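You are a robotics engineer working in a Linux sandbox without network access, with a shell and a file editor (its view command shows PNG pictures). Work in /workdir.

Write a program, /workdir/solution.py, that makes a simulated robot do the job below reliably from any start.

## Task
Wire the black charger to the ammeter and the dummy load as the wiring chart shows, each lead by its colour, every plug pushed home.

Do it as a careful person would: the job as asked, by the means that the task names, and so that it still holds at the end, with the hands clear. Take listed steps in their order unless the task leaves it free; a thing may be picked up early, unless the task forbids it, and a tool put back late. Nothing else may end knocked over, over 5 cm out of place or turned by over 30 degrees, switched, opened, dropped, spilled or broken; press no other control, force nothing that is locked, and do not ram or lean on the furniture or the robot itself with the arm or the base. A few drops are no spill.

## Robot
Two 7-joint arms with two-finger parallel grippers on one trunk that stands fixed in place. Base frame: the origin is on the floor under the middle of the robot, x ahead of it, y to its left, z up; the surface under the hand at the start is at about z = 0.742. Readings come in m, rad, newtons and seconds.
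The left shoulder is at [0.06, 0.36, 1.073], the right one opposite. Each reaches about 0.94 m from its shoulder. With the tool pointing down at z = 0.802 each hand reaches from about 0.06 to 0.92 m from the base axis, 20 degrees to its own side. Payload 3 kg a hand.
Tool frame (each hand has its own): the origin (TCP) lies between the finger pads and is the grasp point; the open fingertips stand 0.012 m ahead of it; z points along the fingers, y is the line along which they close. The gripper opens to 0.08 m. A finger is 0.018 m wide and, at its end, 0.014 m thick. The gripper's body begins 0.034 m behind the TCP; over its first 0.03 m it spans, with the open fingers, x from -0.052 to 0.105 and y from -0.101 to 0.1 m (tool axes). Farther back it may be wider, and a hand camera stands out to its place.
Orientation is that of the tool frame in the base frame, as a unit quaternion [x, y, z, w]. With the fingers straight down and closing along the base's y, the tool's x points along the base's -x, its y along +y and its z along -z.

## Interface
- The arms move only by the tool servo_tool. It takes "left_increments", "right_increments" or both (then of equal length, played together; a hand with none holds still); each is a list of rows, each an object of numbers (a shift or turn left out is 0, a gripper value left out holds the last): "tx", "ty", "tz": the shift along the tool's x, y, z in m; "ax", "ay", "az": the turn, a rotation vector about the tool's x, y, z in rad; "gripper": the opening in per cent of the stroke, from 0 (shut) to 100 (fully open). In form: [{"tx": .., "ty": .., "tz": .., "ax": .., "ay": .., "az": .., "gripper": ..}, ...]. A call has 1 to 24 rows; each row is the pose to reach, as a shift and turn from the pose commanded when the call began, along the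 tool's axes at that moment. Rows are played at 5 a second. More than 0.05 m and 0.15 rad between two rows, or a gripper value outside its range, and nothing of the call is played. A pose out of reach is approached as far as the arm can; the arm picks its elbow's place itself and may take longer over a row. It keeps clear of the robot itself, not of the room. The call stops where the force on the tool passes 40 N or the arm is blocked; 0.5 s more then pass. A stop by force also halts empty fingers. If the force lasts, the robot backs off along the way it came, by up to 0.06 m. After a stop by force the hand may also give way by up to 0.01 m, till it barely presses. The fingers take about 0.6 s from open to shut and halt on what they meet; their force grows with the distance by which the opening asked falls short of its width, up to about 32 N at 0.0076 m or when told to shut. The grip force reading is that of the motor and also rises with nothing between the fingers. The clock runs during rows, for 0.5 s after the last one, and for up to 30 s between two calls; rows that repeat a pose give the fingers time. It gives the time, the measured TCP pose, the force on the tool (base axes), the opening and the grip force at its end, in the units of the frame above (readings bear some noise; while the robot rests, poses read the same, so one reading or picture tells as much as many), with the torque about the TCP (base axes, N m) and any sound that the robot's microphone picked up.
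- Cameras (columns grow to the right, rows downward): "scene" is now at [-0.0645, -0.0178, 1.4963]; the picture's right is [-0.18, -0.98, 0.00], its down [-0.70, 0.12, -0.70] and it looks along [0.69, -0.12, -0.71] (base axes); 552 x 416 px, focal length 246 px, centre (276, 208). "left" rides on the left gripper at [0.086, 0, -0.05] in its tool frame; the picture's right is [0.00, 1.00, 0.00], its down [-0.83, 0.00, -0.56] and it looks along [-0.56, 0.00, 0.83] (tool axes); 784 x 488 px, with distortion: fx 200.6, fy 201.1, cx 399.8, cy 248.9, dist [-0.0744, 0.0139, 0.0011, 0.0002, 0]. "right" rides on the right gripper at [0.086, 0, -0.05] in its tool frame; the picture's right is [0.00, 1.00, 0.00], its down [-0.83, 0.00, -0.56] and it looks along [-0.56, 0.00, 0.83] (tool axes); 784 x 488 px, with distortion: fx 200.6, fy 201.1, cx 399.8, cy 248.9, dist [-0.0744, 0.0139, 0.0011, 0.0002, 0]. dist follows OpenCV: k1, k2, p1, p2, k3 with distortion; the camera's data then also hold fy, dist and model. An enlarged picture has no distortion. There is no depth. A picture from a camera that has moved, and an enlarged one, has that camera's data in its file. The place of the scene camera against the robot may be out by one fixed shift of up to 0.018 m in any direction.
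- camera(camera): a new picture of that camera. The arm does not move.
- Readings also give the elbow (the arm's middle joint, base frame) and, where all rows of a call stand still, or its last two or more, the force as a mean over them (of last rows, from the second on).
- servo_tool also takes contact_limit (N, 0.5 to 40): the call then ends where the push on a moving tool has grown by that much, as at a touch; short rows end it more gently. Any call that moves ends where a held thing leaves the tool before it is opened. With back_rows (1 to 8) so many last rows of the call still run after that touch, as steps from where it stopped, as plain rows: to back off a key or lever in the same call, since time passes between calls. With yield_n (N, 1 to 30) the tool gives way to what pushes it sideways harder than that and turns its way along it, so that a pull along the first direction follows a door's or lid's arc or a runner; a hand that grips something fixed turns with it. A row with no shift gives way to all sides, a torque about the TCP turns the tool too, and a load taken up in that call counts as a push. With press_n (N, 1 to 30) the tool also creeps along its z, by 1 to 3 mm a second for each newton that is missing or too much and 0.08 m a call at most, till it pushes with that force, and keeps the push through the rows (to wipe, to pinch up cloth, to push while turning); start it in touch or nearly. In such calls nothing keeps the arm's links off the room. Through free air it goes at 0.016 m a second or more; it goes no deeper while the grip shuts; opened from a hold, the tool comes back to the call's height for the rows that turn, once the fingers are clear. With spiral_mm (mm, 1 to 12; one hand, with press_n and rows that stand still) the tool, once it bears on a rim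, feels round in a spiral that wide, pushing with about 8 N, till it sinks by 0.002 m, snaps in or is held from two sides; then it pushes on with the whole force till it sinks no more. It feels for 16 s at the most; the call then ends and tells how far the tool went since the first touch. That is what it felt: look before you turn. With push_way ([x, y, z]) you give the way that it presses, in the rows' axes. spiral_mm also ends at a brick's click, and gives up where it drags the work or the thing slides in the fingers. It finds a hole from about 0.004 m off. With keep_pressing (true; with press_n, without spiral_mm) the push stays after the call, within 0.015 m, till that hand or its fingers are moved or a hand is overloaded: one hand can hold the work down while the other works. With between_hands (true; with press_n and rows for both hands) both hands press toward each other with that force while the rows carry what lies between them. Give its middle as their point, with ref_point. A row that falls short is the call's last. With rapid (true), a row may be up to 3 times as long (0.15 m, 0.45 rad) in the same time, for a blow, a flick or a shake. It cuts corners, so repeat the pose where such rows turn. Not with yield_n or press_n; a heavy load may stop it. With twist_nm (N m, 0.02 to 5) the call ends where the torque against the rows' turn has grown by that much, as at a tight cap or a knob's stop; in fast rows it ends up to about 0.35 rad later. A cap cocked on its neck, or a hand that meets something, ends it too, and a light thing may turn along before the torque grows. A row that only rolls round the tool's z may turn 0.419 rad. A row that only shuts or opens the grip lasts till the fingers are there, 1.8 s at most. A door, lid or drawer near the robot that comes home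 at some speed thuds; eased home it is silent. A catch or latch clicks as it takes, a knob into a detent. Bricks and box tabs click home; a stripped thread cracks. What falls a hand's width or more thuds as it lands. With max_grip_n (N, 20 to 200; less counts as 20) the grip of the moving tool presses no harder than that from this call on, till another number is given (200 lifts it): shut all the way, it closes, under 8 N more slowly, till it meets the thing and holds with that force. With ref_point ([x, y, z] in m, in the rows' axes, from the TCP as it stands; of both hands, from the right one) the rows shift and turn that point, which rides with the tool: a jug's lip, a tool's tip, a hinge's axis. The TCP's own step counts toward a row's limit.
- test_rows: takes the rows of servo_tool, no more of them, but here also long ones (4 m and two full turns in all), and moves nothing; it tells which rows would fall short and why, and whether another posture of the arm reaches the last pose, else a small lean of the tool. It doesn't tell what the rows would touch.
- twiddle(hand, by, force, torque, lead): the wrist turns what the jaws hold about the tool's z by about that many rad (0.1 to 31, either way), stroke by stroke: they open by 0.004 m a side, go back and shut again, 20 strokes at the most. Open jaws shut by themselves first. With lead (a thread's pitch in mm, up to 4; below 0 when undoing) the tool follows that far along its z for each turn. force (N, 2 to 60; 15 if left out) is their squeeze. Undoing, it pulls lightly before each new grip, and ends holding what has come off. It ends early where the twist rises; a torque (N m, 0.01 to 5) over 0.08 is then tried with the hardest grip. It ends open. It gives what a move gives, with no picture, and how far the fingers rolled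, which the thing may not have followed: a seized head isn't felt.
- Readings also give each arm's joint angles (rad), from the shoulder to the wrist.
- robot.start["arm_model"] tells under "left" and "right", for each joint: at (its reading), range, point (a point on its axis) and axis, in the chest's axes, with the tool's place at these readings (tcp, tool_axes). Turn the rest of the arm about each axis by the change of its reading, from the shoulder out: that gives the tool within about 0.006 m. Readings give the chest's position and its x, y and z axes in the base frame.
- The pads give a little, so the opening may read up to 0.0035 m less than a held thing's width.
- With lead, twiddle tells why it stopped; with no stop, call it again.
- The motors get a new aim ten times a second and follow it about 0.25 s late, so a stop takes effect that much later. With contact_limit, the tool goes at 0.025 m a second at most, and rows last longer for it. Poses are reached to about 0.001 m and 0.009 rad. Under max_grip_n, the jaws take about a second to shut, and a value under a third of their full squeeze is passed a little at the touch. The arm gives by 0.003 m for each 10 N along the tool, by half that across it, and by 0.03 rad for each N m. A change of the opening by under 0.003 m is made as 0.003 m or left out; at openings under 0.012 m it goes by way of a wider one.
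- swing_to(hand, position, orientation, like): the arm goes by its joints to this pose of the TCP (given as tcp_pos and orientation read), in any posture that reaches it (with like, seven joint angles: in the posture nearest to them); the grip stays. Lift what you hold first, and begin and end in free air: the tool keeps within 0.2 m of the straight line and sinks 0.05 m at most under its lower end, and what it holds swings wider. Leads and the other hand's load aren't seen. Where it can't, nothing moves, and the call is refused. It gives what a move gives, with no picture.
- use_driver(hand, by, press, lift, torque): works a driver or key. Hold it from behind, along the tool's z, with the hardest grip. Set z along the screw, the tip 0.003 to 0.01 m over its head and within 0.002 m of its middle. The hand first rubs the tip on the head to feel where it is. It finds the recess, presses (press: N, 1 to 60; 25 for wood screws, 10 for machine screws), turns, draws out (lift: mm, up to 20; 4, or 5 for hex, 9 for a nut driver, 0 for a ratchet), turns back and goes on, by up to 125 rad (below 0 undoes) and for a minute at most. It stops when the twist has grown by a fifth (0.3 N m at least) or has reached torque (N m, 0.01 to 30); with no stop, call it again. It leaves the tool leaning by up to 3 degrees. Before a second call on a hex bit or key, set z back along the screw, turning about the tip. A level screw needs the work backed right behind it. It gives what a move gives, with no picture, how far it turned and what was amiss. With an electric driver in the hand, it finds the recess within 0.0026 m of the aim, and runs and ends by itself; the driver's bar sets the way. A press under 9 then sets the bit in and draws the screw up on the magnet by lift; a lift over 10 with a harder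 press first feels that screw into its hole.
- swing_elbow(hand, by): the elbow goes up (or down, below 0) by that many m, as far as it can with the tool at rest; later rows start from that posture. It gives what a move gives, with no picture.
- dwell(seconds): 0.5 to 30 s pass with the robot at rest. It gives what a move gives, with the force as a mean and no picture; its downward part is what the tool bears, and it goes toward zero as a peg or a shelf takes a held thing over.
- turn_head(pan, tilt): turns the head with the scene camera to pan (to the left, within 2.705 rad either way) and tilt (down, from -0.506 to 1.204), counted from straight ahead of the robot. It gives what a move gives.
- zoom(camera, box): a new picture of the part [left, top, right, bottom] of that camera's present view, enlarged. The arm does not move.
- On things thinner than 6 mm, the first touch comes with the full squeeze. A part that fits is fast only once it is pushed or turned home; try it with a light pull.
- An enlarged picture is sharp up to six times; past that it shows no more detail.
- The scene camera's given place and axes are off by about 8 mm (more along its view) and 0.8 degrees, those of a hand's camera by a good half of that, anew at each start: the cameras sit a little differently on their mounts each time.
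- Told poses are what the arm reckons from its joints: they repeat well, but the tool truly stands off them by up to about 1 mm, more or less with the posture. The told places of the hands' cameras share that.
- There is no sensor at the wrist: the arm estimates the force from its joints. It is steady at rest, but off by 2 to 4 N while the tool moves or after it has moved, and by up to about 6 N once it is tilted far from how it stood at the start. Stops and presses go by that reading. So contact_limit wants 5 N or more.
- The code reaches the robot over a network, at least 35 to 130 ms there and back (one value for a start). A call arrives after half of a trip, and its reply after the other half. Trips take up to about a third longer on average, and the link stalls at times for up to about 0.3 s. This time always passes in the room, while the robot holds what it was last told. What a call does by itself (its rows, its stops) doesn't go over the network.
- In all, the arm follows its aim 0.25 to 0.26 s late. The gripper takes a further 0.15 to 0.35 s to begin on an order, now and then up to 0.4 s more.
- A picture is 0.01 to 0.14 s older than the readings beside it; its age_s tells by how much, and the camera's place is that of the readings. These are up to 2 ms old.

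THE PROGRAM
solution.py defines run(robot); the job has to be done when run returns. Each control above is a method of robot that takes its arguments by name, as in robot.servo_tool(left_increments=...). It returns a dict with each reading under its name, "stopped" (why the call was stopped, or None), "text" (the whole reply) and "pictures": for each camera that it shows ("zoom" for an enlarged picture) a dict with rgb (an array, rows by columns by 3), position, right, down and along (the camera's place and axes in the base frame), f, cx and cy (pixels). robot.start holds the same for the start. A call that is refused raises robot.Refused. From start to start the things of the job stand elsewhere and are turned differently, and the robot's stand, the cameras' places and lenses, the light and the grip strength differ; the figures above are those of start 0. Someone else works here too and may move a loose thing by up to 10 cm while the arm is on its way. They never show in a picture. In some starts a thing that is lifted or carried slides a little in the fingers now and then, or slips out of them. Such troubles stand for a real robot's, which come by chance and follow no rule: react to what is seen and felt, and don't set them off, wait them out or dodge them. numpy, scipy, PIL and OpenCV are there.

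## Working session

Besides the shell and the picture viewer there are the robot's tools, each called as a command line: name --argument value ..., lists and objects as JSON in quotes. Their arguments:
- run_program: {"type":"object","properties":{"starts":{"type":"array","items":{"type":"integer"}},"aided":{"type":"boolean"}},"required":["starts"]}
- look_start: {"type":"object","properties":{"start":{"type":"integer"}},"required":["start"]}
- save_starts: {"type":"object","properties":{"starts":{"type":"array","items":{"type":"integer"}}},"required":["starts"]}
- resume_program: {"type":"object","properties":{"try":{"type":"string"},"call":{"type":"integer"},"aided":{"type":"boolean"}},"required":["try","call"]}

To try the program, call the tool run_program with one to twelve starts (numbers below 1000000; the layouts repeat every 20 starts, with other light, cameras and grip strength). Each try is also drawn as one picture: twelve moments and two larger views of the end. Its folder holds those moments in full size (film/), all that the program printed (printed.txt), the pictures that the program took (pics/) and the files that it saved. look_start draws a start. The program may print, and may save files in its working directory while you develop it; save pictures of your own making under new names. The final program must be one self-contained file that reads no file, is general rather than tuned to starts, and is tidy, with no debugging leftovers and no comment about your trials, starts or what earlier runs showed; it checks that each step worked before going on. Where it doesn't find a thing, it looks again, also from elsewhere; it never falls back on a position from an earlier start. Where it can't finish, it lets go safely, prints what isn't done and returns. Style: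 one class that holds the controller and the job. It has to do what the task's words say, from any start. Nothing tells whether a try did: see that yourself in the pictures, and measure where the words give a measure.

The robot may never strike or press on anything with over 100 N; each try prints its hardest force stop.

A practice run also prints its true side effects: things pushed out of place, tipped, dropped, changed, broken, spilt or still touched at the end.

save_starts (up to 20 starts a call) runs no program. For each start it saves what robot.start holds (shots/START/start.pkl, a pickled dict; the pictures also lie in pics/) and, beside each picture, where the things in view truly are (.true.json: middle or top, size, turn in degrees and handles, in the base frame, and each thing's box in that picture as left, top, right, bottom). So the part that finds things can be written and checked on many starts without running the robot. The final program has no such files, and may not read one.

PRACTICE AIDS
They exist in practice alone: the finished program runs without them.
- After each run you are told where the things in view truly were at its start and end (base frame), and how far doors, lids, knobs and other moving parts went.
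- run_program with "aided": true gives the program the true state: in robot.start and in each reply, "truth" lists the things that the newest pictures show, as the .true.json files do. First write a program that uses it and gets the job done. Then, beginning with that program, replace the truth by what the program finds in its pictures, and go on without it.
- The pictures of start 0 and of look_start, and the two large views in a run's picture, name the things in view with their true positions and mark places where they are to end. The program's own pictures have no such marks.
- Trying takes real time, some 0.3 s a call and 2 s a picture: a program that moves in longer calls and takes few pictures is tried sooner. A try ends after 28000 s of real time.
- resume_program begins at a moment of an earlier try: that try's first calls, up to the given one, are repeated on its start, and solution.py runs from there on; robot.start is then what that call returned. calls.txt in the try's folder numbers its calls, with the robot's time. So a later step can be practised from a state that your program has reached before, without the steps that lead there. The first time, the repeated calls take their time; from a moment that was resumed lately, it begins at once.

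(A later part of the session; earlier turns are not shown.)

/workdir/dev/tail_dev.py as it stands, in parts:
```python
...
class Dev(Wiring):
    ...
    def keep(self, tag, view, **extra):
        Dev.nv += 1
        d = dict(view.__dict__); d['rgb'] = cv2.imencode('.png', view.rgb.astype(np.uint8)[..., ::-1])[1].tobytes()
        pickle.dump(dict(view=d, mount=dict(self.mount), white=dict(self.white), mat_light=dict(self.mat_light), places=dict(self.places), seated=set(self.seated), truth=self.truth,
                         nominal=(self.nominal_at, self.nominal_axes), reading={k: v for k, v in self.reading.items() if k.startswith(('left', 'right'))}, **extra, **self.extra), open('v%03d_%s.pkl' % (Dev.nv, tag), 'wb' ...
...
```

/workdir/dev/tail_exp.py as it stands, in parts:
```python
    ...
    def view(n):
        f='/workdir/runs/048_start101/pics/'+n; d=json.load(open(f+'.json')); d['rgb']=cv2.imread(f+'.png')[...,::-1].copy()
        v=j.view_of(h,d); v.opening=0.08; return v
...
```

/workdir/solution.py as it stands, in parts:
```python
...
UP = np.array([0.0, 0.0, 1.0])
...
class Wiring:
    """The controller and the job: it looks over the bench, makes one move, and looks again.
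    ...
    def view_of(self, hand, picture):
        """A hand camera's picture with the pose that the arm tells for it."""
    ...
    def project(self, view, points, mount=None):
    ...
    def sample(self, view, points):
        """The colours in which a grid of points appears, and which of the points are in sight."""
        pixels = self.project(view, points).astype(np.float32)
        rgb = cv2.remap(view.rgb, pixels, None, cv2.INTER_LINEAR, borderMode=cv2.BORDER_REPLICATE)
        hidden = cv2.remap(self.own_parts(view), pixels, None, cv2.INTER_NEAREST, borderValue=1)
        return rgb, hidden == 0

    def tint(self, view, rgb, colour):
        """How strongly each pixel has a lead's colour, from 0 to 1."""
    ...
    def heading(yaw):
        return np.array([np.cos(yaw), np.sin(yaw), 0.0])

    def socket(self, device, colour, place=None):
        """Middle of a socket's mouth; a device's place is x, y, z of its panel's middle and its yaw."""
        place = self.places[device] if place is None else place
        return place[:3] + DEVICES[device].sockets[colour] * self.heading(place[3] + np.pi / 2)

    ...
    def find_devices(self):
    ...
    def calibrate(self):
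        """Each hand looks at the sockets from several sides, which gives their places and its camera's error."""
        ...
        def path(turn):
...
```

```bash
cd /workdir; cat dev/recal.py; grep -n "def " dev/p_vision.py; sed -n '/def ring_blobs/,/def top_view/p' dev/p_vision.py | head -230
```

```text
"""recal.py run : rebuilds mounts and places of an unaided run from its pictures -> runs/RUN/v000_x.pkl"""
import sys,json,glob,re,pickle,os
exec(open('/workdir/solution.py').read().split('import pickle, time, traceback')[0])
np.set_printoptions(precision=4, suppress=True, linewidth=220)
run=sys.argv[1]; n=int(re.search(r'start(\d+)',run).group(1))
def load(f):
    d=json.load(open(f)); d['rgb']=cv2.imread(f[:-4]+'png')[...,::-1].copy(); return d
fs=[f for f in sorted(glob.glob(f'/workdir/runs/{run}/pics/*.json')) if '000_' not in f and 'true' not in f]
class Fake:
    Refused=Exception
    start=pickle.load(open(f'/workdir/shots/{n}/start.pkl','rb'))
j=Wiring(Fake); it=iter(fs)
j.travel=lambda *a,**k: None
j.picture=lambda hand: j.view_of(hand,load(next(it)))
j.close_up=lambda hand,*a: j.view_of(hand,load(next(it)))
j.find_devices(); j.calibrate(); print(j.places,j.mount)
pickle.dump(dict(mount=j.mount,white=j.white,mat_light=j.mat_light,places=j.places,seated=set(),nominal=(j.nominal_at,j.nominal_axes)),open(f'/workdir/runs/{run}/v000_x.pkl','wb'))
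3:    def view_of(self, hand, picture):
12:    def eye(self, view, mount=None):
18:    def project(self, view, points, mount=None):
30:    def point_at_height(self, view, pixel, z):
37:    def tool_in(self, view):
42:    def standing_things(self, view):
53:    def silhouettes(self, view, solids):
59:    def own_parts(self, view):
71:    def sample(self, view, points):
78:    def tint(self, view, rgb, colour):
90:    def balance_white(self, view):
102:    def heading(yaw):
105:    def socket(self, device, colour, place=None):
110:    def ring_blobs(self, view, colour):
122:    def find_ring(self, view, near, yaw, reach):
132:        def sums(image, kernel):
147:        def peak(a, b, c):
155:    def panel_marks(self, view, place, margin=0):
162:    def track_panel(self, view, place):
175:    def spot_charger(self, view, place):
183:    def spot_device(self, view, device):
203:    def plug_solids():
205:        def section(x, half, flat):
214:    def outline_distance(self, view, solid, pixels):
222:    def fit_plug(self, view, colour, at, yaw):
233:        def outside(z, solid, pixels):
258:            def cover(z):
261:            def residual(z):
271:    def slope(function, step=0.01):
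273:        def jacobian(z):
278:    def likeness(self, view, rgb, colour, ground):
286:    def own_and_other(self, view, rgb, colour, ground):
293:    def plug_axes(yaw, pitch=0.0):
296:    def along(self, plug, back):
300:    def middle(self, plug):
303:    def top_view(self, views, middle, half):
322:    def clutter(self, points, but=()):
328:    def clutter_round(self, at, yaw, but=()):
332:    def follow_cable(self, view, colour, start, yaw):
344:    def has_cable(self, view, plug):
347:    def trace_cable(self, plug):
350:        def trace(yaw):
361:    def edge_crossing(self, colour):
370:    def runs_under_charger(self, colour):
382:    def find_handle(self):
395:    def runs_under_handle(self, colour, handle):
405:    def best_view(self, point):
410:    def has_ends(self, view, plug):
418:    def surroundings(self, view, plug):
423:    def ground_light(self, view, plug):
426:    def on_bench(self, view, plug):
432:    def find_plugs(self, colour):
455:    def match_plug(shown, col, row):
471:    def outline_edges(self, view, at, axes):
482:    def edge_steps(self, view, edges, reach):
493:    def fit_edges(self, view, at, axes, edges, spread, tries=16000):
513:    def held_plug(self, tool, hold):
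518:    def read_hold(self, view, hold):
521:        def ring(x, corners):
544:    def tail_shows(self, view, colour, hold):
552:    def body_shows(self, view, plug):
559:    def refine_plug(self, view, plug):
572:    def wrap(angle):
576:    def box_distance(points, middle, yaw, half):
582:    def case_distance(self, device, points):
    def ring_blobs(self, view, colour):
        """Points at socket height where a patch of about a ring's size and colour shows."""
        mask = (self.tint(view, cv2.GaussianBlur(view.rgb, (0, 0), 0.6), colour) > 0.4) & (self.own_parts(view) == 0)
        _, _, stats, centres = cv2.connectedComponentsWithStats(mask.astype(np.uint8))
        points = []
        for (_, _, width, _, area), centre in zip(stats[1:], centres[1:]):
            point = self.point_at_height(view, centre, TABLE + SOCKET_HEIGHT)
            across = np.linalg.norm(self.point_at_height(view, centre + [width, 0], point[2]) - point)
            if area >= 4 and 0.008 < across < 0.026 and 0.4 < point[0] < 1.0 and abs(point[1]) < 0.65:
                points.append(point)
        return points

    def find_ring(self, view, near, yaw, reach):
        """The best concentric pattern on a panel near a point: its middle and how clean it is (0 to 1)."""
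        step = 0.0002 if reach < 0.006 else 0.0003
        side = self.heading(yaw + np.pi / 2)
        edge = int(0.0098 / step)
        ticks = np.arange(-int(reach / step) - edge, int(reach / step) + edge + 1) * step
        rgb, seen = self.sample(view, near + ticks[None, :, None] * side + ticks[:, None, None] * UP)
        rgb = np.sqrt(rgb)
        radius = np.hypot(*np.mgrid[-edge:edge + 1, -edge:edge + 1]) * step

        def sums(image, kernel):
            return cv2.filter2D(image, -1, kernel.astype(np.float32))[edge:-edge, edge:-edge]

        disc = radius < 0.0098
        mean_part = (sums(rgb, disc) ** 2).sum(-1) / disc.sum()
        spread = sums((rgb ** 2).sum(-1), disc) - mean_part
        bounds = (0, 0.0021, 0.0031, RING_RADIUS, 0.0098)
        zones = [(radius >= a) & (radius < b) for a, b in zip(bounds, bounds[1:])]
        explained = sum((sums(rgb, zone) ** 2).sum(-1) / zone.sum() for zone in zones) - mean_part
        score = explained / (spread + 0.01 * disc.sum())
        score[sums((~seen).astype(np.float32), radius < RING_RADIUS) > 0.5] = 0
        row, col = np.unravel_index(score.argmax(), score.shape)
        if min(row, col) == 0 or max(row, col) == len(score) - 1:
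            return near, 0.0

        def peak(a, b, c):
            return 0.5 * (a - c) / min(a - 2 * b + c, -1e-9)

        middle = (len(score) - 1) / 2
        across = col - middle + peak(*score[row, col - 1:col + 2])
        up = row - middle + peak(*score[row - 1:row + 2, col])
        return near + step * (across * side + up * UP), float(score[row, col])

    def panel_marks(self, view, place, margin=0):
        """The white lettering and the screws of the charger's panel, seen square on, with a margin in cells."""
        across, up = (np.arange(-low - margin, high + margin + 1) * MARK_CELL for low, high in ((120, 120), (54, 72)))
        rgb, seen = self.sample(view, place[:3] + across[None, :, None] * self.heading(place[3] + np.pi / 2) + up[:, None, None] * UP)
        light = cv2.GaussianBlur(np.sqrt(rgb.min(-1)), (0, 0), 1.0)
        return np.clip(cv2.morphologyEx(light, cv2.MORPH_TOPHAT, np.ones((11, 11))) - 0.5, 0, 3) * seen

    def track_panel(self, view, place):
        """The place, near a given one, at which the charger's panel shows as it did at first, and how well it does."""
        for margin, turns in ((80, np.arange(-24, 25, 3)), (12, np.arange(-3, 3.1, 1)), (4, np.arange(-0.9, 1, 0.3))):
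            matches = []
            for turn in rad(turns):
                marks = self.panel_marks(view, place + [0, 0, 0, turn], margin)
                matches.append((*cv2.minMaxLoc(cv2.matchTemplate(marks, self.first_marks, cv2.TM_CCOEFF_NORMED))[1::2], turn))
            score, cell, turn = max(matches)
            across, up = (np.array(cell) - margin) * MARK_CELL
            pixel = self.project(view, place[:3] + across * self.heading(place[3] + turn + np.pi / 2) + up * UP)
            place = np.append(self.point_at_height(view, pixel, place[2]), place[3] + turn)
        return place, score

    def spot_charger(self, view, place):
        """The charger's rough place, sought ever farther from where it last stood, or None."""
        for dx, dy in product((0, -0.05, 0.05), (0, -0.07, 0.07)) if self.first_marks is not None else ():
            found, score = self.track_panel(view, place + [dx, dy, 0, 0])
            if score > 0.45:
                return found
        return self.spot_device(view, "charger")

    def spot_device(self, view, device):
        """A device's place from the pattern of its coloured rings, or None."""
        sockets = DEVICES[device].sockets
        first, second = [c for c in sockets if c != "black"]
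        best, best_score = None, 0.4
        for a in self.ring_blobs(view, first):
            for b in self.ring_blobs(view, second):
                yaw = np.arctan2(b[0] - a[0], a[1] - b[1])
                if abs(np.linalg.norm(a - b) - (sockets[first] - sockets[second])) > 0.007 or abs(yaw) > rad(45):
                    continue
                middle = (a + b) / 2 - (sockets[first] + sockets[second]) / 2 * self.heading(yaw + np.pi / 2)
                place = np.append(middle, yaw)
                score = min(self.find_ring(view, self.socket(device, c, place), yaw, 0.005)[1] for c in (first, second))
                if score > best_score:
                    best, best_score = place, score
        return best

    # ------------------------------------------------------------------ plugs

    @staticmethod
    def plug_solids():
        """Corner points of a plug's body, tail and pin, with x along the pin."""
        def section(x, half, flat):
            return [(x, s * a, t * b) for s in (-1, 1) for t in (-1, 1) for a, b in ((half, flat), (flat, half))]

        body = (section(0, FLAT, FLAT) + section(-CHAMFER, PLUG_HALF, FLAT)
                + section(CHAMFER - BODY, PLUG_HALF, FLAT) + section(-BODY, FLAT, FLAT))
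        tail = section(-BODY, 0.004, 0.0017) + section(-BODY - TAIL, 0.0026, 0.0011)
        pin = section(0, 0.002, 0.0008) + section(PIN, 0.002, 0.0008)
        return np.array(body), np.array(tail), np.array(pin)

    def outline_distance(self, view, solid, pixels):
        """How many pixels outside the outline of a convex solid each pixel lies (negative inside)."""
        corners = self.project(view, solid)
        hull = corners[cv2.convexHull(corners.astype(np.float32), returnPoints=False)[:, 0]]
        edges = np.roll(hull, -1, 0) - hull
        normals = np.stack([edges[:, 1], -edges[:, 0]], 1) / (np.linalg.norm(edges, axis=1, keepdims=True) + 1e-9)
        return (pixels @ normals.T - (hull * normals).sum(1)).max(1)

    def fit_plug(self, view, colour, at, yaw):
        """Fits the outline of a lying plug to a picture, leaving out what other leads hide. The plug that it
        gives has a doubt: the share of it that doesn't match."""
        solids = self.plug_solids()
        start, spread = np.array([*at[:2], yaw]), np.array([0.005, 0.005, 0.3])
        free = self.own_parts(view) == 0
        plug = Rec(colour=colour, at=np.array([*at[:2], TABLE + PLUG_HALF]), yaw=yaw, doubt=1.0, sure=False)
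        ground = self.ground_light(view, plug)
        scale = view.focal[0] / max((at - self.eye(view)[0]) @ self.eye(view)[1][:, 2], 0.02)
        z = np.zeros(3)

        def outside(z, solid, pixels):
            x = start + z * spread
            return self.outline_distance(view, [x[0], x[1], TABLE + PLUG_HALF] + solid @ self.plug_axes(x[2]).T, pixels)

        for blur in (0.0015, 0.0005):
            corners = self.project(view, plug.at + np.vstack(solids) @ self.plug_axes(plug.yaw).T)
            low = np.maximum(corners.min(0) - 0.01 * scale, 0).astype(int)
            high = np.minimum(corners.max(0) + 0.01 * scale, np.array(free.shape[::-1]) - 1).astype(int)
            if (high - low).min() < 6:
                return plug
            soft = max(blur * scale, 0.6)
            layers = self.own_and_other(view, view.rgb[low[1]:high[1], low[0]:high[0]], colour, ground)
            stride = max(1, int(0.0008 * scale))
            pixels = np.stack(np.meshgrid(np.arange(low[0], high[0], stride), np.arange(low[1], high[1], stride)), -1).reshape(-1, 2)
            stub = solids[1] * [1, 1.5, 1.5] - [TAIL + 0.002, 0, 0]
            body, tail, pin, cable = (outside(z, solid, pixels) / scale for solid in (*solids, stub))
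            near = np.minimum(body, tail)
            keep = (near < 0.0015 + 3 * blur) & ((np.minimum(pin, cable) > 0) | (near < 0)) & free[pixels[:, 1], pixels[:, 0]]
            if (near[keep] < 0).sum() < max(0.4 * (near < 0).sum(), 12):
                return plug
            pixels = pixels[keep]
            shown, other = (cv2.GaussianBlur(layer, (0, 0), max(soft - 0.5, 0.3))[::stride, ::stride].reshape(-1)[keep]
                            for layer in layers)
            weight = np.clip(1 - 2 * other, 0, 1)

            def cover(z):
                return 0.5 - 0.5 * np.tanh(np.minimum(outside(z, solids[0], pixels), outside(z, solids[1], pixels)) / soft * 0.8)

            def residual(z):
                return np.append((cover(z) - shown) * weight * 30 / np.sqrt(len(shown)), 0.3 * z)

            z = least_squares(residual, z + 1e-3, jac=self.slope(residual), max_nfev=12).x
            plug.at[:2], plug.yaw = start[:2] + z[:2] * spread[:2], self.wrap(start[2] + z[2] * spread[2])
        covered = cover(z)
        plug.doubt = float((np.abs(covered - shown) @ weight + 0.4 * covered @ (1 - weight)) / (covered.sum() + 1e-6))
        return plug

    @staticmethod
    def slope(function, step=0.01):
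        """Jacobian of a function by forward differences of a fixed size."""
        def jacobian(z):
            here = function(z)
            return np.stack([(function(z + step * e) - here) / step for e in np.eye(len(z))], 1)
        return jacobian

    def likeness(self, view, rgb, colour, ground):
        """Like tint, but black too, which is judged against the brightness of the ground around it."""
        if colour != "black":
            return np.clip((self.tint(view, rgb, colour) - 0.15) / 0.7, 0, 1)
        light = (rgb * self.white[view.hand]).max(-1)
        coloured = np.max([self.tint(view, rgb, c) for c in CHART if c != "black"], 0)
        return (np.clip((0.62 - light / (ground + 1)) / 0.24, 0, 1) * np.clip(2 - 4 * coloured, 0, 1)).astype(np.float32)

    def own_and_other(self, view, rgb, colour, ground):
        """How far pixels have one lead's colour, and how far they have that of another lead instead."""
        shown = {c: self.likeness(view, rgb, c, ground) for c in CHART}
        own = shown.pop(colour)
        return own, np.maximum(np.max(list(shown.values()), 0) - own, 0)

    @staticmethod
    def plug_axes(yaw, pitch=0.0):
        return Rotation.from_euler("ZY", [yaw, -pitch]).as_matrix()

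    def along(self, plug, back):
        """The point of a plug's axis that lies so far behind its shoulder."""
        return plug.at - np.multiply.outer(back, self.heading(plug.yaw))

    def middle(self, plug):
        return self.along(plug, BODY / 2)

    def top_view(self, views, middle, half):
```

View /workdir/runs/052_start118/pics/005_zoom.png

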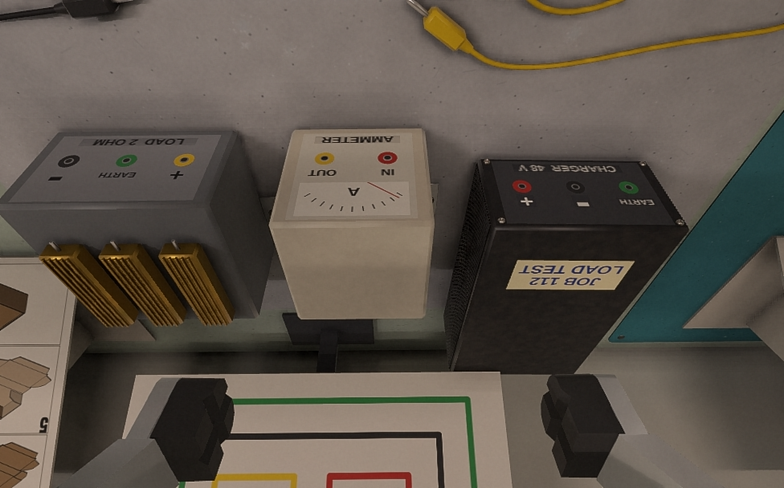

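```bash
cd /workdir; cat > dev/t_cal.py <<'E'
import sys,json,glob,re,pickle,os
exec(open('/workdir/solution.py').read().split('import pickle, time, traceback')[0])
np.set_printoptions(precision=4, suppress=True, linewidth=220)
run=sys.argv[1]; n=int(re.search(r'start(\d+)',run).group(1))
def load(f):
    d=json.load(open(f)); d['rgb']=cv2.imread(f[:-4]+'png')[...,::-1].copy(); print(os.path.basename(f)); return d
fs=sorted([f for f in glob.glob(f'/workdir/runs/{run}/pics/*.json') if '/000_' not in f and 'true' not in f],key=lambda f:int(os.path.basename(f).split('_')[0]))
class Fake:
    Refused=Exception
    start=pickle.load(open(f'/workdir/shots/{n}/start.pkl','rb'))
j=Wiring(Fake); it=iter(fs)
j.travel=lambda *a,**k: None
j.picture=lambda hand: j.view_of(hand,load(next(it)))
j.close_up=lambda hand,*a: j.view_of(hand,load(next(it)))
adj=j.adjust
def adjust(s):
    adj(s)
    last=s[-1].view
    for q in s:
        if q.view is last:
            miss=(j.project(q.view,j.socket(q.device,q.colour))-q.pixel)*q.metres*1000
            print('   ',q.device,q.colour,q.point,miss.round(2))
    print(j.places)
j.adjust=adjust
j.find_devices(); print(j.places); j.calibrate(); print(j.places,j.mount)
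E
python3 dev/t_cal.py 052_start118
```

```text
004_right.json
005_zoom.json
{'charger': array([ 0.5884,  0.1479,  0.784 , -0.0148]), 'ammeter': array([ 0.5597, -0.0268,  0.784 ,  0.0112]), 'load': array([ 0.5621, -0.2013,  0.784 ,  0.0131])}
007_right.json
    charger green [0.5891 0.1938 0.7789] [ 1.12 -0.07]
    charger black [0.5885 0.1505 0.7786] [0.2  8.38]
    charger red [0.5878 0.1073 0.7968] [-10.2  -1.1]
    ammeter red [ 0.5595 -0.0016  0.7788] [-0.74 -0.16]
    ammeter yellow [ 0.56   -0.0497  0.7788] [0.68 0.09]
    load yellow [ 0.5615 -0.1569  0.7791] [0.06 0.05]
    load green [ 0.5621 -0.2011  0.7796] [ 0.11 -0.15]
    load black [ 0.5626 -0.2455  0.7795] [-0.19  0.12]
{'charger': array([0.6092, 0.175 , 0.7839, 0.2017]), 'ammeter': array([ 0.5634, -0.0159,  0.7841, -0.0059]), 'load': array([ 0.5623, -0.1929,  0.784 , -0.005 ])}
010_right.json
    charger black [0.6096 0.1729 0.7825] [ 2.22 -0.63]
    charger red [0.6196 0.1239 0.7721] [ 9.49 15.21]
    ammeter yellow [ 0.5634 -0.0285  0.7736] [-0.55  0.16]
    load yellow [ 0.5626 -0.1449  0.774 ] [-0.43 -0.02]
    load green [ 0.5623 -0.1915  0.7743] [0.1  0.18]
    load black [ 0.5621 -0.2376  0.7744] [-0.19 -0.04]
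{'charger': array([0.6216, 0.179 , 0.7815, 0.2182]), 'ammeter': array([ 0.5641, -0.0221,  0.7844, -0.0643]), 'load': array([ 0.5591, -0.2019,  0.7844, -0.021 ])}
012_right.json
    ammeter yellow [ 0.5622 -0.0512  0.7882] [-0.01 -0.54]
    load yellow [ 0.5599 -0.1629  0.7858] [ 0.38 -0.16]
    load black [ 0.558 -0.251  0.784] [0.14 0.68]
{'charger': array([0.6145, 0.1691, 0.7766, 0.2194]), 'ammeter': array([ 0.5565, -0.0253,  0.785 , -0.0288]), 'load': array([ 0.5539, -0.2014,  0.7842, -0.0158])}
015_right.json
    charger red [0.6234 0.1293 0.7717] [0.23 0.45]
    ammeter red [ 0.5572 -0.0009  0.7846] [-0.5  -0.05]
    ammeter yellow [ 0.5558 -0.0498  0.7848] [ 0.11 -0.2 ]
    load yellow [ 0.5546 -0.1581  0.7845] [ 0.15 -0.36]
    load green [ 0.5539 -0.202   0.7845] [ 0.09 -0.19]
    load black [ 0.5532 -0.2457  0.7846] [-0.    0.01]
{'charger': array([0.6201, 0.1748, 0.7698, 0.2175]), 'ammeter': array([ 0.5556, -0.0252,  0.7852, -0.0259]), 'load': array([ 0.5536, -0.2008,  0.7844, -0.0108])}
017_right.json
    load yellow [ 0.554  -0.1567  0.7844] [-0.11  0.04]
    load black [ 0.5531 -0.2448  0.7844] [-0.08  0.02]
{'charger': array([0.6201, 0.175 , 0.7691, 0.2226]), 'ammeter': array([ 0.5555, -0.0252,  0.7851, -0.0231]), 'load': array([ 0.5536, -0.2008,  0.7844, -0.0091])}
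021_left.json
    ammeter red [ 0.5559 -0.0082  0.7786] [0.22 0.2 ]
    ammeter yellow [ 0.5547 -0.056   0.7796] [-0.05  0.17]
    load yellow [ 0.554  -0.163   0.7811] [ 0.11 -0.18]
    load green [ 0.5536 -0.2065  0.7818] [ 0.01 -0.21]
    load black [ 0.5532 -0.25    0.7822] [-0.22  0.05]
{'charger': array([0.6185, 0.1746, 0.7684, 0.2279]), 'ammeter': array([ 0.5548, -0.0252,  0.7848, -0.0138]), 'load': array([ 0.5539, -0.2004,  0.7844, -0.0039])}
024_left.json
    charger red [0.6255 0.1446 0.772 ] [-0.23  1.37]
    ammeter red [ 0.5551 -0.0021  0.7843] [ 0.66 -0.41]
{'charger': array([0.6216, 0.1775, 0.7678, 0.243 ]), 'ammeter': array([ 0.555 , -0.0252,  0.7854, -0.0113]), 'load': array([ 0.5538, -0.201 ,  0.7844, -0.0105])}
026_left.json
    ammeter red [0.5553 0.0039 0.7856] [-0.46 -0.  ]
    load yellow [ 0.5543 -0.1503  0.7845] [-0.12 -0.29]
    load green [ 0.5539 -0.1947  0.7843] [-0.27  0.06]
    load black [ 0.5534 -0.2397  0.784 ] [-0.33  0.38]
{'charger': array([0.6258, 0.182 , 0.7667, 0.2833]), 'ammeter': array([ 0.5551, -0.0251,  0.7861, -0.0129]), 'load': array([ 0.5541, -0.2015,  0.7849, -0.0115])}
029_left.json
    charger green [0.6144 0.2212 0.7762] [ 0.34 -9.33]
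    charger red [0.6383 0.1392 0.7648] [0.11 1.83]
    ammeter red [0.5554 0.0002 0.7858] [-0.42  0.1 ]
    ammeter yellow [ 0.5548 -0.048   0.7857] [-0.16  0.23]
    load yellow [ 0.5546 -0.1564  0.785 ] [-0.04 -0.46]
{'charger': array([0.6266, 0.1823, 0.7657, 0.2679]), 'ammeter': array([ 0.5548, -0.025 ,  0.7857, -0.0065]), 'load': array([ 0.554 , -0.2013,  0.785 , -0.0096])}
031_left.json
    charger green [0.6144 0.2212 0.7762] [ 0.33 -9.55]
    charger red [0.6383 0.1392 0.7648] [0.12 1.7 ]
    ammeter red [0.5554 0.0002 0.7858] [-0.4  0.1]
    ammeter yellow [ 0.5548 -0.048   0.7857] [-0.14  0.21]
    load yellow [ 0.5546 -0.1564  0.785 ] [-0.04 -0.44]
{'charger': array([0.6269, 0.1825, 0.7653, 0.2713]), 'ammeter': array([ 0.5548, -0.025 ,  0.7856, -0.0064]), 'load': array([ 0.554 , -0.2013,  0.7849, -0.0091])}
{'charger': array([0.6269, 0.1825, 0.7653, 0.2713]), 'ammeter': array([ 0.5548, -0.025 ,  0.7856, -0.0064]), 'load': array([ 0.554 , -0.2013,  0.7849, -0.0091])} {'left': array([ 0.0056,  0.0047, -0.0049,  0.0015,  0.0038,  0.008 ]), 'right': array([-0.0004, -0.0006, -0.0099,  0.0037,  0.0052,  0.0179])}
```

```bash
cd /workdir; sed -n '/def survey/,$p' dev/p_job.py | head -20; grep -n "calibrate\|find_devices\|sight_rings\|find_ring" dev/p_*.py; tail -90 dev/p_job.py; cat dev/tail_final.py; sed -n 1,108p dev/p_vision.py
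```

```text
dev/p_job.py:17:    def find_devices(self):
dev/p_job.py:31:    def sight_rings(self, view, places, reach):
dev/p_job.py:42:                point, score = self.find_ring(view, near, yaw, reach)
dev/p_job.py:67:    def calibrate(self):
dev/p_job.py:83:                seen = self.sight_rings(view, self.places, 0.014 if own < 12 else 0.008)
dev/p_job.py:97:        seen = self.sight_rings(view, {"charger": place}, 0.008)
dev/p_job.py:142:        return self.body_shows(view, plug) < 0.3 and self.find_ring(view, plug.at, plug.yaw, 0.005)[1] > 0.64
dev/p_job.py:903:            self.find_devices()
dev/p_job.py:904:            self.calibrate()
dev/p_vision.py:122:    def find_ring(self, view, near, yaw, reach):
dev/p_vision.py:195:                score = min(self.find_ring(view, self.socket(device, c, place), yaw, 0.005)[1] for c in (first, second))
    def charger_tipped(self):
        """A finger pad of the open left hand presses on the top of the charger's side and lifts it onto its
        right feet, since a lead may be hooked round a left one. Then it sets the charger down again."""
        place, (width, depth, height) = self.places["charger"], DEVICES["charger"].size
        ahead, left = self.heading(place[3]), self.heading(place[3] + np.pi / 2)
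        corner = np.array([*place[:2], TABLE + height - 0.012, place[3], 0, rad(-16)])
        corner = self.shifted(corner, (width / 2 + 0.015) * left - self.axes_of(corner) @ [0, 0.04, 0.012])
        poses = (self.within_reach("left", self.shifted(corner, along * ahead)) for along in np.arange(depth / 2, 0.03, -0.01))
        beside = next((pose for pose in poses if pose is not None), None)
        if beside is None:
            raise Setback("the charger's side is out of reach")
        above = self.come_down("left", beside, 0.08, "charger")
        rest = self.force("left")
        self.move("left", self.shifted(beside, -0.012 * left), step=0.003, touch=5)
        for _ in range(10):
            if (self.force("left") - rest) @ left < 10:
                self.lean("left", -14 * left, rest)
        low = self.here("left")
        try:
            for _ in range(8):
                if (low - self.here("left"))[:3] @ left < 0.0065:
                    self.nudge("left", 0.0032 * UP - 0.002 * left, (0.35, 0.7, 1, 1))
            yield
        finally:
            self.move("left", low, step=0.002)
            self.move("left", beside, above, step=0.01)

    def bare_spot(self, hand, near):
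        """A level pose for laying a plug down, near a given one, where the bench was barest at the last look."""
        self.bench = self.whole_bench

        def cost(pose):
            return (8 * self.clutter_round(pose[:3] + GRIP_BACK * self.heading(pose[3]), pose[3]) + self.cramp(hand, pose)
                    + 2 * np.linalg.norm((pose - near)[:2]) + 0.1 * self.random.random())

        spots = sorted((np.array([self.panel_line()[0] - back, near[1] + aside, TABLE + 0.019, *near[3:5], 0.0])
                        for back, aside in product(np.arange(0.12, 0.23, 0.02), np.arange(-0.09, 0.091, 0.03))), key=cost)
        return next((spot for spot in spots[:20] if self.arm_follows(hand, [self.raised(spot, self.here(hand)[2]), spot])), spots[0])

    def recover(self):
        """Puts down whatever a hand still holds and lifts both hands clear."""
        for hand in HANDS:
            now = self.here(hand)
            if 0.002 < self.opening(hand) < 0.02 and now[2] > TABLE + 0.03:
                spot = self.bare_spot(hand, now)
                with suppress(*self.troubles):
                    self.move(hand, self.raised(spot, now[2]), step=0.02, touch=12)
                with suppress(*self.troubles):
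                    self.move(hand, self.raised(self.here(hand), spot[2]) * [1, 1, 1, 1, 1, 0], step=0.004, touch=6)
            elif hand not in self.snagged and (now[2] > TABLE + 0.16 or now[2] > TABLE + 0.1 and self.opening(hand) > 0.025):
                continue
            with suppress(*self.troubles):
                self.let_go(hand)

    def work(self):
        """Looks, makes the best move and looks again, till all plugs show in their sockets or nothing helps."""
        looks = 0
        for _ in range(50):
            target = None
            try:
                self.look_round(looks)
                if not self.free_sockets():
                    return
                move = self.next_move()
                looks = 0 if move else looks + 1
                if move:
                    target = move.plug.colour, self.middle(move.plug)
                    move.act(move)
            except self.troubles as trouble:
                print("Trying again:", trouble)
                if target:
                    self.failures.append(target)
                else:
                    looks += 1
                self.recover()
            if looks > 6:
                return

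    def run(self):
        try:
            self.find_devices()
            self.calibrate()
            self.work()
        except self.troubles as trouble:
            print("Giving up:", trouble)
        for hand in HANDS:
            with suppress(*self.troubles):
                self.park(hand)
        for device, colour in self.free_sockets():
            print(f"Not done: the {colour} lead isn't plugged into the {device}.")


def run(robot):
    Wiring(robot).run()
    # ------------------------------------------------------------------ pictures

    def view_of(self, hand, picture):
        """A hand camera's picture with the pose that the arm tells for it."""
        axes = np.stack([picture[k] for k in ("right", "down", "along")], 1)
        return Rec(hand=hand, rgb=np.asarray(picture["rgb"], np.float32),
                   told_at=np.array(picture["position"], float), told_axes=Rotation.from_matrix(axes).as_matrix(),
                   focal=np.array([picture["f"], picture.get("fy", picture["f"])]),
                   centre=np.array([picture["cx"], picture["cy"]]),
                   dist=np.array(picture.get("dist", np.zeros(5)), float), opening=self.opening(hand))

    def eye(self, view, mount=None):
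        """Place and axes of the camera, corrected by the measured error of its mount."""
        mount = self.mount[view.hand] if mount is None else mount
        return (view.told_at + view.told_axes @ mount[:3],
                view.told_axes @ Rotation.from_rotvec(mount[3:]).as_matrix())

    def project(self, view, points, mount=None):
        at, axes = self.eye(view, mount)
        q = (np.asarray(points, float) - at) @ axes
        depth = np.maximum(q[..., 2], 0.25 * np.hypot(q[..., 0], q[..., 1]) + 1e-6)
        x, y = q[..., 0] / depth, q[..., 1] / depth
        k1, k2, p1, p2, k3 = view.dist
        r2 = x * x + y * y
        gain = 1 + r2 * (k1 + r2 * (k2 + r2 * k3))
        u = x * gain + 2 * p1 * x * y + p2 * (r2 + 2 * x * x)
        v = y * gain + p1 * (r2 + 2 * y * y) + 2 * p2 * x * y
        return np.stack([u, v], -1) * view.focal + view.centre - 0.5

    def point_at_height(self, view, pixel, z):
        at, axes = self.eye(view)
        flat = (np.asarray(pixel, float) + 0.5 - view.centre) / view.focal
        x, y = cv2.undistortPointsIter(flat.reshape(1, 1, 2), np.eye(3), view.dist, None, None, (3, 50, 1e-9))[0, 0]
        ray = axes @ [x, y, 1.0]
        return at + ray * (z - at[2]) / min(ray[2], -1e-3)

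    def tool_in(self, view):
        """The tool's pose at the moment of a picture."""
        axes = view.told_axes @ self.nominal_axes[view.hand].T
        return view.told_at - axes @ self.nominal_at[view.hand], axes

    def standing_things(self, view):
        """Mask of the pixels that the cases and the seated plugs cover."""
        solids = []
        for device, place in self.places.items():
            width, depth, height = DEVICES[device].size
            corners = np.stack(np.meshgrid([0, depth], np.linspace(-width / 2, width / 2, 4), [0, height]), -1).reshape(-1, 3)
            solids.append(np.append(place[:2], TABLE) + corners @ self.plug_axes(place[3]).T)
        for plug in (self.seated_plug(*key) for key in self.seated):
            solids.append(plug.at + (np.vstack(self.plug_solids()[:2]) * [1, 1.2, 1.2]) @ self.plug_axes(plug.yaw).T)
        return self.silhouettes(view, solids)

    def silhouettes(self, view, solids):
        mask = np.zeros(view.rgb.shape[:2], np.uint8)
        for solid in solids:
            cv2.fillConvexPoly(mask, cv2.convexHull(np.round(self.project(view, solid)).astype(np.int32)), 1)
        return mask

    def own_parts(self, view):
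        """Mask of the pixels that the hand's own fingers and body cover."""
        at, axes = self.tool_in(view)
        half = view.opening / 2
        parts = [[(x, y, -0.034) for x in (-0.02, 0.02) for y in np.linspace(-0.1, 0.1, 9)]
                 + [(0.03, y, -0.09) for y in (-0.1, 0, 0.1)]]
        for side in (-1, 1):
            parts.append([(x, side * (half + y), z) for x in (-0.011, 0.011) for y in (-0.001, 0.016) for z in (0.013, -0.012)])
            parts.append([(x, side * (half + y), z) for x in (-0.012, 0.012)
                          for y, z in ((0.004, -0.01), (0.017, -0.005), (0.004, -0.036), (0.03, -0.036))])
        return self.silhouettes(view, [at + np.array(part) @ axes.T for part in parts])

    def sample(self, view, points):
        """The colours in which a grid of points appears, and which of the points are in sight."""
        pixels = self.project(view, points).astype(np.float32)
        rgb = cv2.remap(view.rgb, pixels, None, cv2.INTER_LINEAR, borderMode=cv2.BORDER_REPLICATE)
        hidden = cv2.remap(self.own_parts(view), pixels, None, cv2.INTER_NEAREST, borderValue=1)
        return rgb, hidden == 0

    def tint(self, view, rgb, colour):
        """How strongly each pixel has a lead's colour, from 0 to 1."""
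        r, g, b = np.moveaxis(rgb * self.white[view.hand], -1, 0)
        total = r + g + b + 25
        if colour == "red":
            strength = (r - np.maximum(g, b) - 0.8 * np.abs(g - b)) / total / 0.32
        elif colour == "yellow":
            strength = (np.minimum(r, 1.15 * g) - b - 2 * np.maximum(r - 1.4 * g, 0) - 2 * np.maximum(g - r, 0)) / total / 0.32
        else:
            strength = (g - np.maximum(r, b)) / total / 0.2
        return np.clip(strength, 0, 1)

    def balance_white(self, view):
        """Takes the grey mat under the hand as neutral."""
        at, _ = self.eye(view)
        grid = np.stack(np.meshgrid(np.linspace(0.38, 0.58, 60), at[1] + np.linspace(-0.15, 0.15, 60), TABLE), -1)[:, :, 0]
        rgb, seen = self.sample(view, grid)
        mat = np.median(rgb[seen], axis=0)
        self.white[view.hand] = np.clip(mat.mean() / mat, 0.8, 1.25).astype(np.float32)
        self.mat_light[view.hand] = float(mat.mean())

    # ------------------------------------------------------------------ devices

    @staticmethod
    def heading(yaw):
        return np.array([np.cos(yaw), np.sin(yaw), 0.0])

    def socket(self, device, colour, place=None):
        """Middle of a socket's mouth; a device's place is x, y, z of its panel's middle and its yaw."""
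        place = self.places[device] if place is None else place
        return place[:3] + DEVICES[device].sockets[colour] * self.heading(place[3] + np.pi / 2)
```

```bash
cd /workdir; ls shots | tr '\n' ' '; ls runs | tr '\n' ' '; df -h . | tail -1; sed -n 1,60p dev/p_motion.py
```

```text
0 1 10 101 11 118 12 13 14 15 16 17 18 19 2 3 4 5 6 7 8 9 002_start1 003_start1 004_start1 005_start1 006_start1 007_start1 007_start13 007_start17 007_start8 008_start1 009_start1 010_start1 010_start8 011_start0 011_start10 011_start11 011_start2 011_start3 011_start4 011_start5 011_start6 011_start7 011_start9 012_start8 013_start8 014_start6 014_start9 015_start0 015_start3 015_start4 015_start6 016_start13 016_start17 016_start2 016_start5 017_start10 017_start11 017_start12 017_start7 018_start14 018_start15 018_start16 018_start18 018_start19 019_start14 020_start16 021_start16 022_start16 023_start16 024_start16 025_start16 026_start14 027_start13 027_start14 027_start16 027_start18 028_start14 029_start18 030_start16 031_start1 031_start8 031_start9 032_start9 033_start9 034_start9 035_start14 035_start2 035_start8 035_start9 036_start33 036_start34 036_start36 036_start38 037_start20 037_start23 037_start24 037_start25 037_start26 037_start27 037_start30 037_start37 038_start21 038_start22 038_start28 038_start29 038_start31 038_start32 038_start35 038_start39 039_start31 040_start32 041_start41 041_start42 041_start48 041_start51 041_start52 041_start53 041_start56 041_start57 042_start57 043_start57 044_start57 045_start57 046_start57 047_start40 047_start43 047_start44 047_start45 047_start46 047_start47 047_start49 047_start50 047_start54 047_start55 047_start58 047_start77 048_start100 048_start101 048_start102 048_start103 048_start104 048_start105 048_start106 048_start107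 048_start108 048_start109 048_start110 048_start119 050_start101 051_start101 052_start111 052_start112 052_start113 052_start114 052_start115 052_start116 052_start117 052_start118 052_start121 052_start122 052_start125 052_start137 /dev/vda        252G   13G   69G  15% /
    """The controller and the job: it looks over the bench, makes one move, and looks again.

    A pose is x, y, z of the tool, then its yaw, its tilt (fingers leaning forward, away from the
    hand's camera) and its roll about the forward direction."""

    def __init__(self, robot):
        self.robot = robot
        self.reading = robot.start
        self.troubles = (Setback, robot.Refused, ValueError, IndexError, cv2.error)
        self.mount = {hand: np.zeros(6) for hand in HANDS}
        self.white = {hand: np.ones(3, np.float32) for hand in HANDS}
        self.mat_light = dict.fromkeys(HANDS, 150.0)
        self.nominal_at, self.nominal_axes, self.aim = {}, {}, {}
        for hand in HANDS:
            at, axes = self.tool(hand)
            view = self.view_of(hand, robot.start["pictures"][hand])
            self.nominal_at[hand] = axes.T @ (view.told_at - at)
            self.nominal_axes[hand] = axes.T @ view.told_axes
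            self.aim[hand] = np.array([*at, np.arctan2(-axes[1, 0], -axes[0, 0]), 0.0, 0.0])
        self.places = {}
        self.loose, self.stuck = [], []
        self.seated = set()
        self.failures = []
        self.watcher = "left"
        self.mirages = []
        self.covered = None
        self.snagged = set()
        self.track = {hand: [] for hand in HANDS}
        self.bench = self.whole_bench = self.first_marks = None
        self.random = np.random.default_rng(0)

    # ------------------------------------------------------------------ arms

    def tool(self, hand):
        return np.array(self.reading[hand + "_tcp_pos"]), Rotation.from_quat(self.reading[hand + "_orientation"]).as_matrix()

    def opening(self, hand):
        return self.reading[hand + "_gripper_width"]

    def force(self, hand):
        return np.array(self.reading[hand + "_force"])

    @staticmethod
    def axes_of(pose):
        return Rotation.from_euler("ZXY", [pose[3], pose[5], -pose[4]]).as_matrix() @ FINGERS_DOWN

    @staticmethod
    def shifted(pose, shift):
        return pose + np.append(shift, np.zeros(3))

    @staticmethod
    def raised(pose, z):
        return np.array([*pose[:2], z, *pose[3:]])

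    @staticmethod
    def between(poses, step, turn):
        """The poses along a path, at most a step and a turn apart."""
        out = []
        for a, b in zip(poses, poses[1:]):
            count = int(max(1, np.ceil(np.linalg.norm((b - a)[:3]) / step), np.ceil(np.abs((b - a)[3:]).sum() / turn)))
```

```bash
cd /workdir; cat > dev/t_cal2.py <<'E'
import sys,json,glob,re,pickle,os
exec(open(sys.argv[1]).read().split('import pickle, time, traceback')[0])
np.set_printoptions(precision=4, suppress=True, linewidth=220)
def load(f):
    d=json.load(open(f)); d['rgb']=cv2.imread(f[:-4]+'png')[...,::-1].copy(); return d
out=[]
for run in sys.argv[3:]:
    run=os.path.basename(run)
    fs=sorted([f for f in glob.glob(f'/workdir/runs/{run}/pics/*.json') if '/000_' not in f and 'true' not in f],key=lambda f:int(os.path.basename(f).split('_')[0]))
    class Fake:
        Refused=Exception
        start=pickle.load(open(f'/workdir/shots/0/start.pkl','rb'))
    j=Wiring(Fake); it=iter(fs)
    j.travel=lambda *a,**k: None
    j.within_reach=lambda hand,pose: pose
    j.clearance=lambda *a,**k: 1
    j.picture=lambda hand: j.view_of(hand,load(next(it)))
    j.close_up=lambda hand,*a: j.view_of(hand,load(next(it)))
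    adj=j.adjust; keep=[]
    def adjust(s):
        adj(s); keep[:]=s
    j.adjust=adjust
    try:
        j.find_devices(); j.calibrate()
    except Exception as e:
        print(run,'ERR',repr(e)); continue
    rows=[]
    views=[]
    for q in keep:
        if not any(q.view is v for v in views): views.append(q.view)
        miss=np.linalg.norm((j.project(q.view,j.socket(q.device,q.colour))-q.pixel)*q.metres*1000)
        yaw=j.places[q.device][3]
        a=np.linspace(0,2*np.pi,24,endpoint=False)
        pts=q.point+0.0053*(np.cos(a)[:,None]*j.heading(yaw+np.pi/2)+np.sin(a)[:,None]*UP)
        rgb,_=j.sample(q.view,pts[None])
        t=float(np.median(j.tint(q.view,rgb,q.colour))) if q.colour!='black' else float(rgb.min(-1).max()/j.mat_light[q.view.hand])
        rows.append((run,len(views),q.device,q.colour,round(miss,2),round(t,2),round(q.metres*1000,2)))
    out+=rows
    print(run,len(rows),'bad',[r[1:] for r in rows if r[4]>2.0],'z',np.array([p[2] for p in j.places.values()]),'chg',j.places['charger'],flush=True)
pickle.dump(out,open(sys.argv[2],'wb'))
E
(python3 dev/t_cal2.py solution.py /tmp/a1.pkl runs/052_* runs/047_* > /tmp/a1.txt &  python3 dev/t_cal2.py solution.py /tmp/a2.pkl runs/048_* runs/041_* > /tmp/a2.txt; wait); cat /tmp/a1.txt /tmp/a2.txt
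```

```text
052_start111 40 bad [] z [0.7838 0.7839 0.7839] chg [ 0.6726  0.1048  0.7838 -0.2668]
052_start112 56 bad [] z [0.7845 0.7842 0.7837] chg [0.7235 0.2747 0.7845 0.3551]
052_start113 59 bad [(2, 'charger', 'red', np.float64(7.22), 0.0, np.float64(2.02))] z [0.784  0.7838 0.7835] chg [0.7096 0.1926 0.784  0.1543]
052_start114 56 bad [] z [0.7843 0.784  0.7841] chg [0.6224 0.1231 0.7843 0.2498]
052_start115 56 bad [] z [0.7846 0.7843 0.7839] chg [0.7212 0.1308 0.7846 0.1971]
052_start116 58 bad [] z [0.7839 0.7842 0.7845] chg [0.6545 0.1503 0.7839 0.3239]
052_start117 60 bad [] z [0.7836 0.7836 0.7836] chg [0.6612 0.198  0.7836 0.227 ]
052_start118 41 bad [(1, 'charger', 'black', np.float64(10.17), 0.31, np.float64(2.24)), (1, 'charger', 'red', np.float64(8.98), 0.05, np.float64(2.12)), (2, 'charger', 'black', np.float64(7.01), 0.35, np.float64(2.31)), (2, 'charger', 'red', np.float64(10.16), 0.0, np.float64(2.15)), (4, 'charger', 'red', np.float64(3.33), 1.0, np.float64(1.54)), (7, 'charger', 'red', np.float64(3.8), 0.0, np.float64(1.37)), (9, 'charger', 'green', np.float64(9.56), 0.66, np.float64(1.83))] z [0.7653 0.7856 0.7849] chg [0.6269 0.1825 0.7653 0.2713]
052_start121 53 bad [] z [0.7832 0.7834 0.7838] chg [0.6978 0.0995 0.7832 0.1283]
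052_start122 50 bad [] z [0.7841 0.784  0.784 ] chg [ 0.6484  0.2029  0.7841 -0.0027]
052_start125 50 bad [] z [0.7838 0.7838 0.784 ] chg [0.6166 0.1454 0.7838 0.0284]
052_start137 57 bad [] z [0.7837 0.7839 0.784 ] chg [0.661  0.1986 0.7837 0.2342]
047_start40 58 bad [] z [0.7838 0.7838 0.7841] chg [0.7661 0.0892 0.7838 0.2054]
047_start43 57 bad [] z [0.7836 0.7837 0.784 ] chg [0.6684 0.1377 0.7836 0.1682]
047_start44 58 bad [(3, 'charger', 'green', np.float64(2.96), 0.71, np.float64(1.8)), (3, 'charger', 'black', np.float64(2.48), 0.42, np.float64(1.67)), (3, 'charger', 'red', np.float64(2.11), 1.0, np.float64(1.56))] z [0.7853 0.7851 0.7845] chg [0.5737 0.0783 0.7853 0.2304]
047_start45 55 bad [] z [0.784  0.7836 0.7832] chg [0.6165 0.1449 0.784  0.0223]
047_start46 55 bad [(6, 'charger', 'black', np.float64(16.28), 0.49, np.float64(1.78))] z [0.7844 0.7843 0.784 ] chg [0.578  0.2406 0.7844 0.0056]
047_start47 50 bad [(10, 'ammeter', 'red', np.float64(2.39), 0.53, np.float64(1.1))] z [0.7838 0.7838 0.7838] chg [0.7327 0.1927 0.7838 0.056 ]
047_start49 53 bad [] z [0.784  0.7839 0.784 ] chg [0.6971 0.3079 0.784  0.1662]
047_start50 56 bad [] z [0.7839 0.7839 0.7837] chg [0.6741 0.2285 0.7839 0.2371]
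047_start54 56 bad [] z [0.7838 0.7838 0.7838] chg [0.6238 0.1228 0.7838 0.25  ]
047_start55 56 bad [] z [0.7838 0.7837 0.7839] chg [0.7213 0.1299 0.7838 0.1969]
047_start58 54 bad [] z [0.7842 0.7841 0.784 ] chg [ 0.5855  0.1526  0.7842 -0.0281]
047_start77 54 bad [] z [0.7837 0.7837 0.7837] chg [0.6615 0.198  0.7837 0.2281]
048_start100 55 bad [] z [0.7841 0.784  0.7837] chg [0.7659 0.0897 0.7841 0.201 ]
048_start101 56 bad [(2, 'charger', 'red', np.float64(22.44), 0.0, np.float64(1.9))] z [0.784  0.7837 0.7835] chg [0.698  0.0996 0.784  0.1236]
048_start102 53 bad [] z [0.784 0.784 0.784] chg [ 0.6483  0.2028  0.784  -0.003 ]
048_start103 56 bad [] z [0.7837 0.784  0.7844] chg [0.6692 0.1361 0.7837 0.1683]
048_start104 59 bad [] z [0.7842 0.7839 0.7836] chg [0.5714 0.0781 0.7842 0.2367]
048_start105 54 bad [(6, 'charger', 'red', np.float64(14.07), 0.15, np.float64(1.78))] z [0.7839 0.7837 0.7837] chg [0.617  0.1448 0.7839 0.0274]
048_start106 52 bad [] z [0.7844 0.7844 0.7841] chg [0.5778 0.2397 0.7844 0.0069]
048_start107 56 bad [] z [0.7839 0.7837 0.7834] chg [0.7326 0.1926 0.7839 0.0521]
048_start108 59 bad [(9, 'ammeter', 'red', np.float64(2.11), 0.67, np.float64(1.31))] z [0.784 0.784 0.784] chg [0.5978 0.2384 0.784  0.0693]
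048_start109 52 bad [] z [0.785  0.7845 0.7842] chg [0.6985 0.3087 0.785  0.163 ]
048_start110 55 bad [] z [0.7845 0.7843 0.7842] chg [0.6733 0.2286 0.7845 0.2386]
048_start119 58 bad [(2, 'charger', 'red', np.float64(14.35), 0.0, np.float64(1.88))] z [0.7842 0.7842 0.7842] chg [0.6783 0.1754 0.7842 0.2449]
041_start41 51 bad [(10, 'ammeter', 'red', np.float64(2.02), 0.66, np.float64(1.11))] z [0.7839 0.7839 0.7839] chg [0.699  0.0997 0.7839 0.1226]
041_start42 52 bad [] z [0.7835 0.7835 0.7836] chg [ 0.6483  0.2028  0.7835 -0.0016]
041_start48 53 bad [] z [0.784  0.7837 0.7838] chg [0.5976 0.2378 0.784  0.0678]
041_start51 43 bad [] z [0.7834 0.7836 0.7842] chg [ 0.6727  0.1049  0.7834 -0.2627]
041_start52 57 bad [] z [0.7841 0.7839 0.7839] chg [0.7237 0.2745 0.7841 0.3574]
041_start53 61 bad [(2, 'charger', 'red', np.float64(10.76), 0.0, np.float64(2.02))] z [0.7837 0.7841 0.7845] chg [0.7097 0.1912 0.7837 0.1582]
041_start56 59 bad [] z [0.7841 0.7839 0.7837] chg [0.6548 0.1505 0.7841 0.3209]
041_start57 55 bad [] z [0.7837 0.7836 0.7836] chg [0.6619 0.198  0.7837 0.2271]
```

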